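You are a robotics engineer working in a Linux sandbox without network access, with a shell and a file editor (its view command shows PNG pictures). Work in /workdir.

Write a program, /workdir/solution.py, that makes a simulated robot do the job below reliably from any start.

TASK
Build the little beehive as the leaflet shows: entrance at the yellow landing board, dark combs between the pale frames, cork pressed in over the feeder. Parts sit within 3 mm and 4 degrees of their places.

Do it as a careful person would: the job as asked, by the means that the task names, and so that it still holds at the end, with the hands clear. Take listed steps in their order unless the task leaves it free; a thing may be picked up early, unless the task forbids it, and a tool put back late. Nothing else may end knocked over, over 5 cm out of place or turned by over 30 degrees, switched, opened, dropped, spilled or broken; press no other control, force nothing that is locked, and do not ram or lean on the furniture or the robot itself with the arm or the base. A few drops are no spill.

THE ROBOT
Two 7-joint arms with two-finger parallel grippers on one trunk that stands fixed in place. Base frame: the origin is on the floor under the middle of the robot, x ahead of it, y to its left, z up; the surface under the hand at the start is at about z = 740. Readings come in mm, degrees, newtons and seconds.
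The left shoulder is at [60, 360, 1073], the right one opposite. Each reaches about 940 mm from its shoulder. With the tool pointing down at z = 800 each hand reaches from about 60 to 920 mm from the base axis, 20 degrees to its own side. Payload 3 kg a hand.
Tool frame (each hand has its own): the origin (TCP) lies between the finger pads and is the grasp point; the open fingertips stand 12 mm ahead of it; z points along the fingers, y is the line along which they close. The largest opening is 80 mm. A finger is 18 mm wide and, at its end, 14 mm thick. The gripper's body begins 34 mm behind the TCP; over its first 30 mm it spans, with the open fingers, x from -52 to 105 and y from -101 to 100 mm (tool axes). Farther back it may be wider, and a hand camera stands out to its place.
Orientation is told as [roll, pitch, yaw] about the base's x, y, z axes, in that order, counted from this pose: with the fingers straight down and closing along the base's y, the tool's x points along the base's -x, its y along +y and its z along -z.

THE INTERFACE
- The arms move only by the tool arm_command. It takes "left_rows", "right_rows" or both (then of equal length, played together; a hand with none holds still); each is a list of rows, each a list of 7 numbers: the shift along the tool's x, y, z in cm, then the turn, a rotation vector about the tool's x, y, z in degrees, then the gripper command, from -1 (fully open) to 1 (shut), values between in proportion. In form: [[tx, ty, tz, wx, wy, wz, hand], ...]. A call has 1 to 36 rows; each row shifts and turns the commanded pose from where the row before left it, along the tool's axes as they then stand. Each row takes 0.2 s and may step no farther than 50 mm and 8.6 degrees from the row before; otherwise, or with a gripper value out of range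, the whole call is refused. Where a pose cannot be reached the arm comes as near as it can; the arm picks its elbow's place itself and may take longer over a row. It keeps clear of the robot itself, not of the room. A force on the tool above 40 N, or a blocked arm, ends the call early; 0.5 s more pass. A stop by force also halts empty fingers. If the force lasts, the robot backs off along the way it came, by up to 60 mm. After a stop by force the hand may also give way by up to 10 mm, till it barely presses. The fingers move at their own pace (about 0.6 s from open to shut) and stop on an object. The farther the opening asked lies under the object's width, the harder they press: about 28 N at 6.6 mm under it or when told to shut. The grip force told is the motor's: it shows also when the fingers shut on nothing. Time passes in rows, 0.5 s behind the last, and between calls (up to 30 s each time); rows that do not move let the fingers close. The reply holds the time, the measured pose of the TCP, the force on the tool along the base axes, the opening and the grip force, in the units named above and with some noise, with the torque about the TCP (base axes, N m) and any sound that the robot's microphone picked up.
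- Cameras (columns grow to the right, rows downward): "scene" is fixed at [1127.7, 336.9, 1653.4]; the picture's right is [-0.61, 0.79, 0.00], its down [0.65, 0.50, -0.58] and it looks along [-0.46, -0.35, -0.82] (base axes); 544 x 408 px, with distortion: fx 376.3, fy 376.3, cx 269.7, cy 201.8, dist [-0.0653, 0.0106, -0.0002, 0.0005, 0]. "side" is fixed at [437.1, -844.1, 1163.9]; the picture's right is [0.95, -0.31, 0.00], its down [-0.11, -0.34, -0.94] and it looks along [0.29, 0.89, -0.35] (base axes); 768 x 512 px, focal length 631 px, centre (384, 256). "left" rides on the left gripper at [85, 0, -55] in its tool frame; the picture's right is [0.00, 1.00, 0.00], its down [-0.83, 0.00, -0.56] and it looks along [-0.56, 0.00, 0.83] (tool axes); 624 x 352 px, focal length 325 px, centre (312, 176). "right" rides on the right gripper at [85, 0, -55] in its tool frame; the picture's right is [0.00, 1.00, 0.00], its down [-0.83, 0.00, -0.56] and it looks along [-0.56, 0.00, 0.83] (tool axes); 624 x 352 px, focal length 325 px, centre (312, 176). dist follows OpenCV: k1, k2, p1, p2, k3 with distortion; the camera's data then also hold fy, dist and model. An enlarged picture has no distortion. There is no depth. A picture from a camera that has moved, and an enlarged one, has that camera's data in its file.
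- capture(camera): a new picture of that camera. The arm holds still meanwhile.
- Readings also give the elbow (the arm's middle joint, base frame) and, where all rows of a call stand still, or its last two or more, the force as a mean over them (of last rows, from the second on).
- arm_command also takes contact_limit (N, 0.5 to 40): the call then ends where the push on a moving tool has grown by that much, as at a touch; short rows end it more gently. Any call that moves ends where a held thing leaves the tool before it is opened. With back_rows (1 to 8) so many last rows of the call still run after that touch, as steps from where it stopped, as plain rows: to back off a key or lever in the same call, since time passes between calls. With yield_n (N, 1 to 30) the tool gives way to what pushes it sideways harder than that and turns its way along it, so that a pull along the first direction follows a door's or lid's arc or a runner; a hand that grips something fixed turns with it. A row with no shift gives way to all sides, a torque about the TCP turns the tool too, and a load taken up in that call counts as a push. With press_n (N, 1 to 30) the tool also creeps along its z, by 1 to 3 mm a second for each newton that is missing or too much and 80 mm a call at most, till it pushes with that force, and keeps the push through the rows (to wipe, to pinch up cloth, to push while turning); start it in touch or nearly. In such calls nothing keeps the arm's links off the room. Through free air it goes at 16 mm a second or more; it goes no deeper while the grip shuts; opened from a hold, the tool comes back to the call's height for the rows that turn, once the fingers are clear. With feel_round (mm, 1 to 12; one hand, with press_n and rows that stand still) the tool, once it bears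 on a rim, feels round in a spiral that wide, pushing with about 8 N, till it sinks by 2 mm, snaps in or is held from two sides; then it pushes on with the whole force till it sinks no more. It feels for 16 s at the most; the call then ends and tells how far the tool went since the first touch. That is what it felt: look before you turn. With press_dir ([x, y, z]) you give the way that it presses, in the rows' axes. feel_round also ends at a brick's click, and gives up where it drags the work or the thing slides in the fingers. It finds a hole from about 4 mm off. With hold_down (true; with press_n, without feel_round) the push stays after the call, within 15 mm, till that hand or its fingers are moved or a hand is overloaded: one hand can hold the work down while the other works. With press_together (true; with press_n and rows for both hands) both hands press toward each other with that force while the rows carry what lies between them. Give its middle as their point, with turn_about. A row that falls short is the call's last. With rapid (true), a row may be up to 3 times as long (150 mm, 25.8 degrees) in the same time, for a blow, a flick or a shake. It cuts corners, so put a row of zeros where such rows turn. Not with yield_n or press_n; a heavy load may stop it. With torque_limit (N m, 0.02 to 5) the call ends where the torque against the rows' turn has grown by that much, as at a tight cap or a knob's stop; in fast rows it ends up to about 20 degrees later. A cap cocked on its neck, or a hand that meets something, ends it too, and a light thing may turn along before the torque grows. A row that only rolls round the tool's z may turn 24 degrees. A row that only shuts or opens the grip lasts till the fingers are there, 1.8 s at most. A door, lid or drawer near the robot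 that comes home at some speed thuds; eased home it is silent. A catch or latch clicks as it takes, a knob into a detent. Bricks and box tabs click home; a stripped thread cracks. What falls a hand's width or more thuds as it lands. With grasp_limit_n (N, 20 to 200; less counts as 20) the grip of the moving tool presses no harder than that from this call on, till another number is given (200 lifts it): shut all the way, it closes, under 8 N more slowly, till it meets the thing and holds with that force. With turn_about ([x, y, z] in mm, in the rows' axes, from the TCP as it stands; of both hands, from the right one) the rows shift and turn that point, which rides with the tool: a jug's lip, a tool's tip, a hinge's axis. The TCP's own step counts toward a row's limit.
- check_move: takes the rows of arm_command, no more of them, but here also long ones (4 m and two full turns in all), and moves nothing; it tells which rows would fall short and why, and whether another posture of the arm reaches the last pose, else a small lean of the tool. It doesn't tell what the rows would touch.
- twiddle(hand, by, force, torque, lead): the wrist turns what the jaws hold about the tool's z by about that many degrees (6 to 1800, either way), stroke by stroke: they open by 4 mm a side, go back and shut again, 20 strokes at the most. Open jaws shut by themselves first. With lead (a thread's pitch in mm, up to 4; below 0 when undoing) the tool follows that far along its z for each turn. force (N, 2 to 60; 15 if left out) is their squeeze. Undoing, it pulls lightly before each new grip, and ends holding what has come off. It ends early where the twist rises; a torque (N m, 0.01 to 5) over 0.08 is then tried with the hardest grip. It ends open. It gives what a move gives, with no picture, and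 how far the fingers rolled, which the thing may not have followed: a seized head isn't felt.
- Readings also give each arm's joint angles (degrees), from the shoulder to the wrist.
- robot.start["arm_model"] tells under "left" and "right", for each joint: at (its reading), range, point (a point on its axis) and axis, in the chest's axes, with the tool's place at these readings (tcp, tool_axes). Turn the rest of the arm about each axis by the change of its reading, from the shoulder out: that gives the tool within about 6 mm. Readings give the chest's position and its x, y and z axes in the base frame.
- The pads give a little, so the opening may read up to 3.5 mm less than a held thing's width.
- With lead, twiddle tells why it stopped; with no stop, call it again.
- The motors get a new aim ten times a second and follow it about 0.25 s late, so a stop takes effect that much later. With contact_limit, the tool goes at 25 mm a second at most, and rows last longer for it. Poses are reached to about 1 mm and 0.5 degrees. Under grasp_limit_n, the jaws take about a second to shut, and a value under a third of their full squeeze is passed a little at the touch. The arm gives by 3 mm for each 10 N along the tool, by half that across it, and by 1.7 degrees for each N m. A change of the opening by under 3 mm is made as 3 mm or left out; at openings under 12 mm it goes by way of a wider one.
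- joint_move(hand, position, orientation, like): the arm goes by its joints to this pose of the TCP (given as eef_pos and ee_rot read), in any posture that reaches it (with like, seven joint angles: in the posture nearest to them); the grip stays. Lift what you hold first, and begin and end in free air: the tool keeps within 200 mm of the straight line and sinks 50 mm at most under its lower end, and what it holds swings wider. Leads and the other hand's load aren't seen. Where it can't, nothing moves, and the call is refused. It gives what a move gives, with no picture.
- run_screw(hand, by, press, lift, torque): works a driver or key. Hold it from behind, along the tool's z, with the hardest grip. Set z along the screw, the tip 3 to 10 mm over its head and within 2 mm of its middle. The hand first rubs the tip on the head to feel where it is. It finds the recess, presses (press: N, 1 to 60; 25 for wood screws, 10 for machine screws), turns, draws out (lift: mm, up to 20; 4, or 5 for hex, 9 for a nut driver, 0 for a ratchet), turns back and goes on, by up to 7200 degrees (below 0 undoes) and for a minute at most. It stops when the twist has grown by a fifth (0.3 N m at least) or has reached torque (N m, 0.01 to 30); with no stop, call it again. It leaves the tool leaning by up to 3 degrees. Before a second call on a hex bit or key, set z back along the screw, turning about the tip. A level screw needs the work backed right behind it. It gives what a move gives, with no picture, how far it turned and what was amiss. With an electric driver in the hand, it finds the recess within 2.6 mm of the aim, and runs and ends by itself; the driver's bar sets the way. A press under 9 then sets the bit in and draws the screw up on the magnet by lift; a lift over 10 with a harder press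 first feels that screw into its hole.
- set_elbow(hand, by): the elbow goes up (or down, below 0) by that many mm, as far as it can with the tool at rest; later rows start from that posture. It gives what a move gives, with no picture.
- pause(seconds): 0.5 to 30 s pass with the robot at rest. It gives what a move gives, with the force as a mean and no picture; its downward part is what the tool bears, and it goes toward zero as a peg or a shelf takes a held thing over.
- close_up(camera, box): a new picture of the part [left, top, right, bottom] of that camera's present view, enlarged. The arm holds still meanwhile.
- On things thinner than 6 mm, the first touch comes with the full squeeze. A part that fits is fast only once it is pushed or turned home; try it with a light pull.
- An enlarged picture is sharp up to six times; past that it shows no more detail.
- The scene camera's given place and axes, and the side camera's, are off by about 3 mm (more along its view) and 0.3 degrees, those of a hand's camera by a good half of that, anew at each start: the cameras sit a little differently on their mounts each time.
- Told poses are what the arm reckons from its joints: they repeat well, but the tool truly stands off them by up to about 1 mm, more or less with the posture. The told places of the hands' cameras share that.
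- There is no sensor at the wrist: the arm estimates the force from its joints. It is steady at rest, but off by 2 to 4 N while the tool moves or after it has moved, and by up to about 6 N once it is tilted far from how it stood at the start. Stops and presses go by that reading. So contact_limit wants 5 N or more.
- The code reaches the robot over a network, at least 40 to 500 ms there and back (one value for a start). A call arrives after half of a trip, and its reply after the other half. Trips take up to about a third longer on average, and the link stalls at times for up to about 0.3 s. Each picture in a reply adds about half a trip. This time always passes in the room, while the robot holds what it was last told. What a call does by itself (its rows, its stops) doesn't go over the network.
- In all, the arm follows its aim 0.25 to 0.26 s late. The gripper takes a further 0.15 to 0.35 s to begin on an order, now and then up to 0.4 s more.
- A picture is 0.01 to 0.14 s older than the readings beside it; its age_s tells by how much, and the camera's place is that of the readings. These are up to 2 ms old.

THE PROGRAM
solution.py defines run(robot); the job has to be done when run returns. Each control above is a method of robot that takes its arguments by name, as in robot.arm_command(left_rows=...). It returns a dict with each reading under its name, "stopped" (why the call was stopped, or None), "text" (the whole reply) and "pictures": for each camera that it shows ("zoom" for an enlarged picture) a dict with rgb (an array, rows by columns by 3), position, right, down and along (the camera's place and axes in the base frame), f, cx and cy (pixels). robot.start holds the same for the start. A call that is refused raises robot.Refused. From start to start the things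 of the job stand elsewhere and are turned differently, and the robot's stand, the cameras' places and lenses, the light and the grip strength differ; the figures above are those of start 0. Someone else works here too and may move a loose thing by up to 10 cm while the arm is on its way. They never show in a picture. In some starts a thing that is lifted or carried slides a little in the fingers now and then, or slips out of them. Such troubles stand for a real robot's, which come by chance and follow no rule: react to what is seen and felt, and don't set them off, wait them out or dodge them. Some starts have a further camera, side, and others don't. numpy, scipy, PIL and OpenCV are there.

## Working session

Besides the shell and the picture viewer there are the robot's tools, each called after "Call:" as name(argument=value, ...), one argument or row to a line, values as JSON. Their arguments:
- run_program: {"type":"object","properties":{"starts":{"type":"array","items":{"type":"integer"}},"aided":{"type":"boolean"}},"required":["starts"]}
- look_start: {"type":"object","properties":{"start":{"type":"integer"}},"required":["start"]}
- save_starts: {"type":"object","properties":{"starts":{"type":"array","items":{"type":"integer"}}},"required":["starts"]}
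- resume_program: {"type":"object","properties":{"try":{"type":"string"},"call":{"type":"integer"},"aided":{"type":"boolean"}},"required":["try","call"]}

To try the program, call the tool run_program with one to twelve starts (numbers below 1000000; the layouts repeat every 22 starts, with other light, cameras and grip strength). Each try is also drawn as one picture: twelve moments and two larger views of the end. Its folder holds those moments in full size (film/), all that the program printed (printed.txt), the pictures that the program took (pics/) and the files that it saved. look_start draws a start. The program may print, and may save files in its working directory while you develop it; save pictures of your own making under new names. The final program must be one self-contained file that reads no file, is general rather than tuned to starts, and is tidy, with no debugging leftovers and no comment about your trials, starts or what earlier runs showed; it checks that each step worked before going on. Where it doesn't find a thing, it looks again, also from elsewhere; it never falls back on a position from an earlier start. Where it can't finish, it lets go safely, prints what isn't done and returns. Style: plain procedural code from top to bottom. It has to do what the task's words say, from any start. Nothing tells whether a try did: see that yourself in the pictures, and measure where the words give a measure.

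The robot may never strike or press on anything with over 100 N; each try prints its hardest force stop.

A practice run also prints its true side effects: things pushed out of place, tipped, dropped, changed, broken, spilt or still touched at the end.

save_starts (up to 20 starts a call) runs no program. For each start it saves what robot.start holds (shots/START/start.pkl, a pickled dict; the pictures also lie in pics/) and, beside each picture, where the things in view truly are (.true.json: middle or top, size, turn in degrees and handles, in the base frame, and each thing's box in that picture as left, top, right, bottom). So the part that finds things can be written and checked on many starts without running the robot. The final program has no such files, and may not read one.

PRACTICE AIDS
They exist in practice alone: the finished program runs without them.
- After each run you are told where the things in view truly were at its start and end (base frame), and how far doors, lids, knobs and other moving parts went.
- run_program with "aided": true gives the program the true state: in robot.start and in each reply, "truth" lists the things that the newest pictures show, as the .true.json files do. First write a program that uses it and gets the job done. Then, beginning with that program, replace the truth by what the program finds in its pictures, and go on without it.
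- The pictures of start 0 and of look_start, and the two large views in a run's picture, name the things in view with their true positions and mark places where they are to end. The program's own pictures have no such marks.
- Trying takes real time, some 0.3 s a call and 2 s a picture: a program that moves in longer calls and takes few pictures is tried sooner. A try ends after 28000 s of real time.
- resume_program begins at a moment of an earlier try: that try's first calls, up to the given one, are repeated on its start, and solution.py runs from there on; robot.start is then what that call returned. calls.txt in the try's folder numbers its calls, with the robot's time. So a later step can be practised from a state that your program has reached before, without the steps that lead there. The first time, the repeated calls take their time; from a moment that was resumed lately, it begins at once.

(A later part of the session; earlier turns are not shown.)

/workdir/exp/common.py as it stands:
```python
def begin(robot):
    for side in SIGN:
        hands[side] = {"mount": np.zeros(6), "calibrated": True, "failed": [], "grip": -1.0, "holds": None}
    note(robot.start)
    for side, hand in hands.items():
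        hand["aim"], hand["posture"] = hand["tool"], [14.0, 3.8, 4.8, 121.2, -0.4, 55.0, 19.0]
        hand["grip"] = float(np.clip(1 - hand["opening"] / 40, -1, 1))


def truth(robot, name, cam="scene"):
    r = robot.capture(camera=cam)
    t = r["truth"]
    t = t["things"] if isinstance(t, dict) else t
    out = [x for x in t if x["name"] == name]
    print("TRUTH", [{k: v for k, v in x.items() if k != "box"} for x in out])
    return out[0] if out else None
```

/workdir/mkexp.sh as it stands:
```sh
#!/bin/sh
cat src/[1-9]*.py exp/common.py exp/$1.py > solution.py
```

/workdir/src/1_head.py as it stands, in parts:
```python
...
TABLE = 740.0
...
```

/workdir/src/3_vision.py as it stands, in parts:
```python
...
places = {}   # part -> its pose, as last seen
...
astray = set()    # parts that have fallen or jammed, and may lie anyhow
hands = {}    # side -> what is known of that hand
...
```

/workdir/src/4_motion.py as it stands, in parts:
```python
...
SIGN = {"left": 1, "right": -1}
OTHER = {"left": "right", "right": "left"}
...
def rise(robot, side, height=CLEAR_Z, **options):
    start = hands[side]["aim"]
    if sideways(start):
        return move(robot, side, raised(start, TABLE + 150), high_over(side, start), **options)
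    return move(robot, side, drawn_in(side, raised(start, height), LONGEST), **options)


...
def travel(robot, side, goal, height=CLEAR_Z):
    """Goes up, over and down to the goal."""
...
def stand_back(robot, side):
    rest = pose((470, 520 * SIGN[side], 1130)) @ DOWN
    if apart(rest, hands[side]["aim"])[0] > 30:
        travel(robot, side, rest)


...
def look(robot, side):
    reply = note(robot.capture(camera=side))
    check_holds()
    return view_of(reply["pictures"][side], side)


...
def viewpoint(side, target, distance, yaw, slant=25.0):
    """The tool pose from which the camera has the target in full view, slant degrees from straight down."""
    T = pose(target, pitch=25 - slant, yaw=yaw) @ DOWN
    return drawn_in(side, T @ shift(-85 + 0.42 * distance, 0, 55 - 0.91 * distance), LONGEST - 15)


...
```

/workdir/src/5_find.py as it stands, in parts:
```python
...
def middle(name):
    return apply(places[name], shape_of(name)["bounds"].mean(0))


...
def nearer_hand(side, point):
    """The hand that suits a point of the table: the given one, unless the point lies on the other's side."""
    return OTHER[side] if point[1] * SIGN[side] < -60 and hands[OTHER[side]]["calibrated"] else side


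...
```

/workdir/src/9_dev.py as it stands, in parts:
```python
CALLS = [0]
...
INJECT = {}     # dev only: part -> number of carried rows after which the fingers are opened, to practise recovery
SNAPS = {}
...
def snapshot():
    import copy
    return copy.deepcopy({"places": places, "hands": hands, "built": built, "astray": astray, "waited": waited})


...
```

View /workdir/v/out.png

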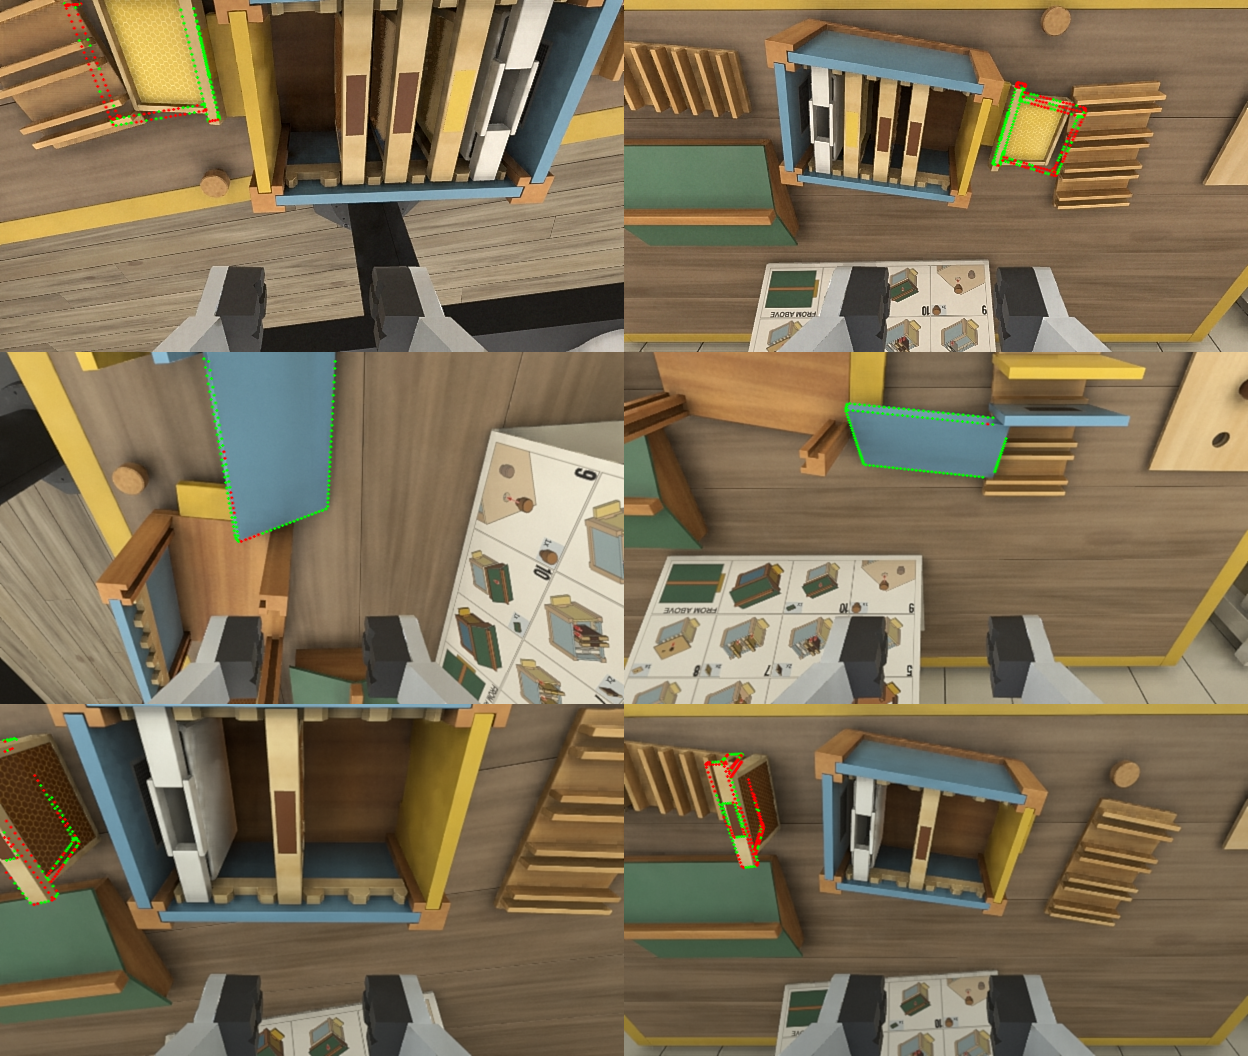

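```bash
cd /workdir && cat > exp/collect.py <<'EOF'
_whole, _att = _run, attempt


class Lost(Exception):
    pass


def recover(robot, side, name, seats):
    rise(robot, side, step=20)
    target = np.clip(middle(name)[:2], (600, -600), (900, 600))
    side = nearer_hand(side, target)
    stand_back(robot, OTHER[side])
    hands[side]["grip"], views = -1.0, []
    for yaw, slant in ((-130, 28), (-50, 14), (35, 36), (-90, 45)):
        travel(robot, side, viewpoint(side, (*target, TABLE + 40), 400, yaw * SIGN[side], slant))
        views.append(look(robot, side))
    t = robot.capture(camera=side)["truth"]
    SNAPS[("drop", CALLS[0])] = (side, name, seats, snapshot(), t, target)
    print(f"#{CALLS[0]} DROP {name}")
    astray.discard(name)
    del places[name]
    raise Lost()


def attempt(robot, step, side, name, seats=()):
    if name not in places or (name == "cork" and "cover" not in built):
        return
    try:
        _att(robot, step, side, name, seats)
    except Lost:
        stand_back(robot, "left"); stand_back(robot, "right")


def _run(robot):
    dice = np.random.default_rng(int(robot.start["pictures"]["scene"]["rgb"].astype(int).sum()))
    global steps
    all_steps = steps
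    def steps():
        plan = all_steps()
        w, f = dice.integers(4), dice.integers(4, 9)
        lids = [9] if dice.random() < 0.25 else [10]
        for k in [w, f, *lids, 11]:
            INJECT[plan[k][2]] = int(dice.integers(9, 24))
        print("PLAN", INJECT)
        if w < 2:
            for k in range(4, 9):
                if k != f: del places[plan[k][2]]
            INJECT.pop(plan[f][2]); 
            return plan[:w + 1]
        return plan[:f + 1] + plan[9:]
    _whole(robot)
EOF
python3 - <<'EOF'
s=open('/workdir/exp/collect.py').read()
a=s.index('        if w < 2:'); b=s.index('        return plan[:f + 1]')
s=s[:a]+'''        if w < 2:
            INJECT[plan[4][2]] = INJECT["cork"] = 14
            INJECT[plan[f][2]] = int(dice.integers(9, 24))
            return plan[:w + 1] + [plan[f]] + plan[11:]
'''+s[b:]
s=s.replace('''            INJECT[plan[4][2]] = INJECT["cork"] = 14\n''','')
open('/workdir/exp/collect.py','w').write(s)
EOF
sh mkexp.sh collect; python3 -c "import solution"
```

```text
(no output)
```

Call:
run_program(
  starts=[1000,1001,1002,1003,1004,1005,1006,1007],
  aided=true,
)

```text
start 1000: the program ran to its end; ended at 72 s after 21 calls; force stops 0; side effects: none; picture: runs/025_start1000/film.png
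truly, at the start (base frame, mm): hive floor middle [848.0, 17.0, 802.0], turned -99.0 degrees; long wall middle [803.0, 276.0, 802.0], turned 92.0 degrees; long wall middle [855.0, 278.0, 802.0], turned 92.0 degrees; entrance wall middle [703.0, 272.0, 802.0], turned -88.0 degrees; vent wall middle [755.0, 274.0, 802.0], turned -88.0 degrees; foundation frame middle [630.0, -407.0, 794.0], turned 3.0 degrees; comb frame middle [622.0, -257.0, 794.0], turned 3.0 degrees; comb frame middle [620.0, -207.0, 794.0], turned 3.0 degrees; foundation frame middle [627.0, -357.0, 794.0], turned 3.0 degrees; frame feeder middle [625.0, -307.0, 794.0], turned 3.0 degrees; inner cover middle [631.0, -29.0, 757.0], turned -90.0 degrees; hive roof middle [840.0, -326.0, 780.0], turned -95.0 degrees; cork middle [610.0, 164.0, 752.0], turned -70.0 degrees; slotted stand middle [625.0, -307.0, 754.0], turned 3.0 degrees; slotted stand middle [781.0, 275.0, 754.0], turned -88.0 degrees
truly, at the end (base frame, mm): hive floor middle [848.0, 17.0, 802.0], turned -99.0 degrees; long wall middle [803.0, 276.0, 802.0], turned 92.0 degrees; long wall middle [855.0, 278.0, 802.0], turned 92.0 degrees; entrance wall middle [703.0, 272.0, 802.0], turned -88.0 degrees; vent wall middle [755.0, 274.0, 802.0], turned -88.0 degrees; foundation frame middle [630.0, -407.0, 794.0], turned 3.0 degrees; comb frame middle [622.0, -257.0, 794.0], turned 3.0 degrees; comb frame middle [620.0, -207.0, 794.0], turned 3.0 degrees; foundation frame middle [627.0, -357.0, 794.0], turned 3.0 degrees; frame feeder middle [625.0, -307.0, 794.0], turned 3.0 degrees; inner cover middle [631.0, -29.0, 757.0], turned -90.0 degrees; hive roof middle [840.0, -326.0, 780.0], turned -95.0 degrees; cork middle [610.0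, 164.0, 752.0], turned -70.0 degrees
2, entrance wall, vent wall, feeder, comb 1, comb 2, pale frame 1, pale frame 2, cover, cork, roof

start 1001: the program ran to its end; ended at 796 s after 423 calls; force stops 4, the hardest at 40 N; side effects: none; picture: runs/025_start1001/film.png
truly, at the start (base frame, mm): hive floor middle [876.0, -15.0, 802.0], turned -84.0 degrees; long wall middle [794.0, 270.0, 802.0], turned 78.0 degrees; long wall middle [845.0, 259.0, 802.0], turned 78.0 degrees; entrance wall middle [695.0, 290.0, 802.0], turned -102.0 degrees; vent wall middle [746.0, 280.0, 802.0], turned -102.0 degrees; foundation frame middle [620.0, -439.0, 794.0], turned -7.0 degrees; comb frame middle [639.0, -291.0, 794.0], turned -7.0 degrees; comb frame middle [645.0, -241.0, 794.0], turned -7.0 degrees; foundation frame middle [626.0, -390.0, 794.0], turned -7.0 degrees; frame feeder middle [632.0, -340.0, 794.0], turned -7.0 degrees; inner cover middle [644.0, 9.0, 757.0], turned -93.0 degrees; hive roof middle [838.0, -332.0, 780.0], turned -90.0 degrees; cork middle [628.0, 254.0, 752.0], turned -81.0 degrees; slotted stand middle [632.0, -340.0, 754.0], turned -7.0 degrees
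truly, at the end (base frame, mm): hive floor middle [678.0, 35.0, 802.0], turned -94.0 degrees; long wall middle [614.0, 20.0, 812.0], turned -94.0 degrees; long wall middle [739.0, 11.0, 812.0], turned 86.0 degrees; entrance wall middle [594.0, 229.0, 798.0], turned 145.0 degrees; vent wall middle [670.0, -80.0, 812.0], turned -4.0 degrees; foundation frame middle [655.0, -129.0, 785.0], turned -5.0 degrees; comb frame middle [679.0, 48.0, 812.0], turned -4.0 degrees; comb frame middle [677.0, 15.0, 812.0], turned -4.0 degrees; foundation frame middle [673.0, -16.0, 812.0], turned -5.0 degrees; frame feeder middle [672.0, -48.0, 812.0], turned -4.0 degrees; inner cover middle [679.0, 17.0, 876.0], turned -94.0 degrees; hive roof middle [888.0, -290.0, 780.0], turned -89.0 degrees; cork middle [628.0, 254.0, 752.0], turned -81.0 degrees
0.5  0.3  0.   0.1] F [-0.2 -0.1  0.8] w 80.0 
Not fitted: entrance wall, pale frame 2, cork, roof

start 1002: the program ran to its end; ended at 301 s after 125 calls; force stops 0; side effects: hive side was dropped, not set down; hive comb was dropped, not set down; hive roof was dropped, not set down; picture: runs/025_start1002/film.png
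truly, at the start (base frame, mm): hive floor middle [858.0, -7.0, 802.0], turned -92.0 degrees; long wall middle [754.0, 282.0, 802.0], turned 93.0 degrees; long wall middle [806.0, 286.0, 802.0], turned 93.0 degrees; entrance wall middle [653.0, 276.0, 802.0], turned -87.0 degrees; vent wall middle [705.0, 279.0, 802.0], turned -87.0 degrees; foundation frame middle [612.0, -356.0, 794.0], turned -5.0 degrees; comb frame middle [623.0, -206.0, 794.0], turned -5.0 degrees; comb frame middle [627.0, -156.0, 794.0], turned -5.0 degrees; foundation frame middle [616.0, -306.0, 794.0], turned -5.0 degrees; frame feeder middle [620.0, -256.0, 794.0], turned -5.0 degrees; inner cover middle [657.0, -6.0, 757.0], turned -90.0 degrees; hive roof middle [831.0, -289.0, 780.0], turned -84.0 degrees; cork middle [594.0, 198.0, 752.0], turned -85.0 degrees; slotted stand middle [731.0, 281.0, 754.0], turned -87.0 degrees; slotted stand middle [620.0, -256.0, 754.0], turned -5.0 degrees
truly, at the end (base frame, mm): hive floor middle [668.0, 31.0, 802.0], turned -100.0 degrees; long wall middle [751.0, 289.0, 802.0], turned 93.0 degrees; long wall middle [806.0, 286.0, 802.0], turned 93.0 degrees; entrance wall middle [654.0, 277.0, 802.0], turned -87.0 degrees; vent wall middle [706.0, 280.0, 802.0], turned -87.0 degrees; foundation frame middle [612.0, -356.0, 794.0], turned -5.0 degrees; comb frame middle [651.0, 64.0, 768.0], turned 35.0 degrees; comb frame middle [627.0, -156.0, 794.0], turned -5.0 degrees; foundation frame middle [616.0, -306.0, 794.0], turned -5.0 degrees; frame feeder middle [620.0, -256.0, 794.0], turned -5.0 degrees; inner cover middle [759.0, 541.0, 757.0], turned -90.0 degrees; hive roof middle [791.0, -227.0, 780.0], turned -86.0 degrees; cork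 middle [594.0, 198.0, 752.0], turned -85.0 degrees
2, entrance wall, vent wall, feeder, comb 1, comb 2, pale frame 1, pale frame 2, cover, cork, roof

start 1003: the program ran to its end; ended at 378 s after 162 calls; force stops 0; side effects: none; picture: runs/025_start1003/film.png
truly, at the start (base frame, mm): hive floor middle [873.0, 29.0, 802.0], turned -110.0 degrees; long wall middle [773.0, 300.0, 802.0], turned 97.0 degrees; long wall middle [825.0, 306.0, 802.0], turned 97.0 degrees; entrance wall middle [673.0, 288.0, 802.0], turned -83.0 degrees; vent wall middle [725.0, 294.0, 802.0], turned -83.0 degrees; foundation frame middle [622.0, -398.0, 794.0], turned 2.0 degrees; comb frame middle [617.0, -249.0, 794.0], turned 2.0 degrees; comb frame middle [616.0, -199.0, 794.0], turned 2.0 degrees; foundation frame middle [621.0, -349.0, 794.0], turned 2.0 degrees; frame feeder middle [619.0, -299.0, 794.0], turned 2.0 degrees; inner cover middle [652.0, 47.0, 757.0], turned -93.0 degrees; hive roof middle [831.0, -307.0, 780.0], turned -102.0 degrees; cork middle [579.0, 205.0, 752.0], turned -102.0 degrees; slotted stand middle [619.0, -299.0, 754.0], turned 2.0 degrees; slotted stand middle [751.0, 297.0, 754.0], turned -83.0 degrees
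truly, at the end (base frame, mm): hive floor middle [669.0, 27.0, 802.0], turned -100.0 degrees; long wall middle [604.0, 20.0, 812.0], turned -100.0 degrees; long wall middle [727.0, -2.0, 812.0], turned 80.0 degrees; entrance wall middle [673.0, 288.0, 802.0], turned -83.0 degrees; vent wall middle [725.0, 294.0, 802.0], turned -83.0 degrees; foundation frame middle [622.0, -398.0, 794.0], turned 2.0 degrees; comb frame middle [620.0, -248.0, 794.0], turned 2.0 degrees; comb frame middle [654.0, -69.0, 768.0], turned 89.0 degrees; foundation frame middle [621.0, -349.0, 794.0], turned 2.0 degrees; frame feeder middle [619.0, -299.0, 794.0], turned 2.0 degrees; inner cover middle [760.0, 559.0, 757.0], turned -91.0 degrees; hive roof middle [709.0, -116.0, 846.0], turned -94.0 degrees; cork middle [579.0, 205.0, 752.0], turned -102.0 degrees
2, entrance wall, vent wall, feeder, comb 1, comb 2, pale frame 1, pale frame 2, cover, cork, roof

start 1004: the program ran to its end; ended at 260 s after 119 calls; force stops 0; side effects: none; picture: runs/025_start1004/film.png
truly, at the start (base frame, mm): hive floor middle [831.0, 35.0, 802.0], turned -86.0 degrees; long wall middle [786.0, 274.0, 802.0], turned 88.0 degrees; long wall middle [838.0, 272.0, 802.0], turned 88.0 degrees; entrance wall middle [686.0, 278.0, 802.0], turned -92.0 degrees; vent wall middle [738.0, 276.0, 802.0], turned -92.0 degrees; foundation frame middle [636.0, -357.0, 794.0], turned 5.0 degrees; comb frame middle [622.0, -208.0, 794.0], turned 5.0 degrees; comb frame middle [617.0, -158.0, 794.0], turned 5.0 degrees; foundation frame middle [631.0, -308.0, 794.0], turned 5.0 degrees; frame feeder middle [627.0, -258.0, 794.0], turned 5.0 degrees; inner cover middle [636.0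, 31.0, 757.0], turned -88.0 degrees; hive roof middle [844.0, -245.0, 780.0], turned -89.0 degrees; cork middle [563.0, 195.0, 752.0], turned -90.0 degrees; slotted stand middle [627.0, -258.0, 754.0], turned 5.0 degrees; slotted stand middle [764.0, 275.0, 754.0], turned -92.0 degrees
truly, at the end (base frame, mm): hive floor middle [649.0, 36.0, 802.0], turned -99.0 degrees; long wall middle [603.0, 496.0, 746.0], turned 89.0 degrees; long wall middle [842.0, 272.0, 802.0], turned 88.0 degrees; entrance wall middle [693.0, 277.0, 802.0], turned -92.0 degrees; vent wall middle [745.0, 276.0, 802.0], turned -92.0 degrees; foundation frame middle [636.0, -357.0, 794.0], turned 5.0 degrees; comb frame middle [622.0, -208.0, 794.0], turned 5.0 degrees; comb frame middle [617.0, -158.0, 794.0], turned 5.0 degrees; foundation frame middle [631.0, -308.0, 794.0], turned 5.0 degrees; frame feeder middle [627.0, -258.0, 794.0], turned 5.0 degrees; inner cover middle [759.0, 521.0, 757.0], turned -90.0 degrees; hive roof middle [844.0, -245.0, 780.0], turned -89.0 degrees; cork middle [563.0, 195.0, 752.0], turned -90.0 degrees
2, entrance wall, vent wall, feeder, comb 1, comb 2, pale frame 1, pale frame 2, cover, cork, roof

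start 1005: the program ran to its end; ended at 649 s after 260 calls; force stops 0; side effects: none; picture: runs/025_start1005/film.png
truly, at the start (base frame, mm): hive floor middle [835.0, 33.0, 802.0], turned -97.0 degrees; long wall middle [810.0, 290.0, 802.0], turned 105.0 degrees; long wall middle [860.0, 303.0, 802.0], turned 105.0 degrees; entrance wall middle [713.0, 263.0, 802.0], turned -75.0 degrees; vent wall middle [763.0, 277.0, 802.0], turned -75.0 degrees; foundation frame middle [639.0, -435.0, 794.0], turned -2.0 degrees; comb frame middle [645.0, -285.0, 794.0], turned -2.0 degrees; comb frame middle [647.0, -235.0, 794.0], turned -2.0 degrees; foundation frame middle [641.0, -385.0, 794.0], turned -2.0 degrees; frame feeder middle [643.0, -335.0, 794.0], turned -2.0 degrees; inner cover middle [642.0, 48.0, 757.0], turned -87.0 degrees; hive roof middle [859.0, -260.0, 780.0], turned -87.0 degrees; cork middle [614.0, 207.0, 752.0], turned -93.0 degrees; slotted stand middle [643.0, -335.0, 754.0], turned -2.0 degrees; slotted stand middle [788.0, 284.0, 754.0], turned -75.0 degrees
truly, at the end (base frame, mm): hive floor middle [666.0, 29.0, 802.0], turned -100.0 degrees; long wall middle [601.0, 21.0, 812.0], turned -100.0 degrees; long wall middle [725.0, -1.0, 812.0], turned 80.0 degrees; entrance wall middle [695.0, 209.0, 768.0], turned -31.0 degrees; vent wall middle [645.0, -85.0, 812.0], turned -10.0 degrees; foundation frame middle [638.0, -458.0, 790.0], turned -2.0 degrees; comb frame middle [644.0, -280.0, 795.0], turned -2.0 degrees; comb frame middle [647.0, -235.0, 794.0], turned -2.0 degrees; foundation frame middle [643.0, -408.0, 790.0], turned -2.0 degrees; frame feeder middle [709.0, -333.0, 785.0], turned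 4.0 degrees; inner cover middle [662.0, 10.0, 876.0], turned -100.0 degrees; hive roof middle [925.0, -102.0, 780.0], turned -98.0 degrees; cork middle [650.0, -53.0, 874.0], turned -85.0 degrees
 w 80.0 
Not fitted: entrance wall, feeder, comb 1, comb 2, pale frame 1, pale frame 2, cork, roof

start 1006: the program ran to its end; ended at 324 s after 126 calls; force stops 0; side effects: none; picture: runs/025_start1006/film.png
truly, at the start (base frame, mm): hive floor middle [859.0, -12.0, 802.0], turned -80.0 degrees; long wall middle [773.0, 308.0, 802.0], turned 94.0 degrees; long wall middle [825.0, 311.0, 802.0], turned 94.0 degrees; entrance wall middle [673.0, 301.0, 802.0], turned -86.0 degrees; vent wall middle [725.0, 305.0, 802.0], turned -86.0 degrees; foundation frame middle [630.0, -403.0, 794.0], turned -5.0 degrees; comb frame middle [643.0, -254.0, 794.0], turned -5.0 degrees; comb frame middle [648.0, -204.0, 794.0], turned -5.0 degrees; foundation frame middle [634.0, -354.0, 794.0], turned -5.0 degrees; frame feeder middle [639.0, -304.0, 794.0], turned -5.0 degrees; inner cover middle [652.0, -11.0, 757.0], turned -87.0 degrees; hive roof middle [820.0, -290.0, 780.0], turned -90.0 degrees; cork middle [575.0, 202.0, 752.0], turned -68.0 degrees; slotted stand middle [639.0, -304.0, 754.0], turned -5.0 degrees; slotted stand middle [751.0, 306.0, 754.0], turned -86.0 degrees
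truly, at the end (base frame, mm): hive floor middle [671.0, 28.0, 802.0], turned -100.0 degrees; long wall middle [756.0, 211.0, 800.0], turned 54.0 degrees; long wall middle [830.0, 312.0, 803.0], turned 94.0 degrees; entrance wall middle [673.0, 301.0, 802.0], turned -86.0 degrees; vent wall middle [725.0, 309.0, 802.0], turned -87.0 degrees; foundation frame middle [634.0, -360.0, 792.0], turned -5.0 degrees; comb frame middle [643.0, -254.0, 794.0], turned -5.0 degrees; comb frame middle [648.0, -204.0, 794.0], turned -5.0 degrees; foundation frame middle [636.0, -338.0, 793.0], turned -5.0 degrees; frame feeder middle [639.0, -302.0, 795.0], turned -5.0 degrees; inner cover middle [760.0, 561.0, 757.0], turned -90.0 degrees; hive roof middle [771.0, -112.0, 827.0], turned -85.0 degrees; cork middle [575.0, 202.0, 752.0], turned -68.0 degrees
2, entrance wall, vent wall, feeder, comb 1, comb 2, pale frame 1, pale frame 2, cover, cork, roof

start 1007: the program ran to its end; ended at 741 s after 343 calls; force stops 0; side effects: none; picture: runs/025_start1007/film.png
truly, at the start (base frame, mm): hive floor middle [875.0, 1.0, 802.0], turned -78.0 degrees; long wall middle [773.0, 293.0, 802.0], turned 78.0 degrees; long wall middle [824.0, 282.0, 802.0], turned 78.0 degrees; entrance wall middle [675.0, 315.0, 802.0], turned -102.0 degrees; vent wall middle [726.0, 304.0, 802.0], turned -102.0 degrees; foundation frame middle [628.0, -394.0, 794.0], turned -1.0 degrees; comb frame middle [632.0, -244.0, 794.0], turned -1.0 degrees; comb frame middle [633.0, -194.0, 794.0], turned -1.0 degrees; foundation frame middle [629.0, -344.0, 794.0], turned -1.0 degrees; frame feeder middle [630.0, -294.0, 794.0], turned -1.0 degrees; inner cover middle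 [646.0, -12.0, 757.0], turned -79.0 degrees; hive roof middle [823.0, -331.0, 780.0], turned -90.0 degrees; cork middle [656.0, 182.0, 752.0], turned -98.0 degrees; slotted stand middle [630.0, -294.0, 754.0], turned -1.0 degrees; slotted stand middle [751.0, 298.0, 754.0], turned -102.0 degrees
truly, at the end (base frame, mm): hive floor middle [667.0, -3.0, 802.0], turned -100.0 degrees; long wall middle [602.0, -11.0, 812.0], turned -100.0 degrees; long wall middle [726.0, -33.0, 812.0], turned 80.0 degrees; entrance wall middle [730.0, 192.0, 760.0], turned -63.0 degrees; vent wall middle [648.0, -116.0, 812.0], turned -10.0 degrees; foundation frame middle [661.0, -154.0, 785.0], turned -13.0 degrees; comb frame middle [669.0, 10.0, 812.0], turned -10.0 degrees; comb frame middle [664.0, -23.0, 812.0], turned -10.0 degrees; foundation frame middle [629.0, -344.0, 794.0], turned -1.0 degrees; frame feeder middle [654.0, -85.0, 812.0], turned -10.0 degrees; inner cover middle [664.0, -21.0, 876.0], turned -100.0 degrees; hive roof middle [768.0, -119.0, 833.0], turned -118.0 degrees; cork middle [649.0, 153.0, 752.0], turned -110.0 degrees
-0.3] F [ 1.   1.7 -1.7] w 80.0 
Not fitted: entrance wall, pale frame 1, pale frame 2, cork, roof
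```

```bash
cd /workdir && ls && wc -l src/*.py && ls runs | tail -30
```

```text
build.sh
cols.py
core.py
dev.py
exp
fit_floor.py
fit_rest.py
fit_u.py
leaf.py
lib0.py
mkexp.sh
mont.py
mos.py
oldstate.py
ov.py
pics
replay.py
runs
shots
solution.py
solution_main.py
src
src_ctx3
src_ctx4
src_ctx5
start0
tab.py
tile.py
tl.py
tsearch.py
v
views.py
vt.py
   77 src/1_head.py
  212 src/2_shapes.py
  375 src/3_vision.py
  280 src/4_motion.py
  179 src/5_find.py
   95 src/6_take.py
  301 src/7_recover.py
  339 src/8_steps.py
  104 src/9_dev.py
 1962 total
017_start2
017_start3
017_start4
018_start47
018_start51
019_start52
019_start53
019_start54
019_start55
019_start56
019_start57
019_start58
019_start59
019_start60
019_start61
019_start62
019_start63
020_start47
021_start47
022_start47
023_start47
024_start47
025_start1000
025_start1001
025_start1002
025_start1003
025_start1004
025_start1005
025_start1006
025_start1007
```

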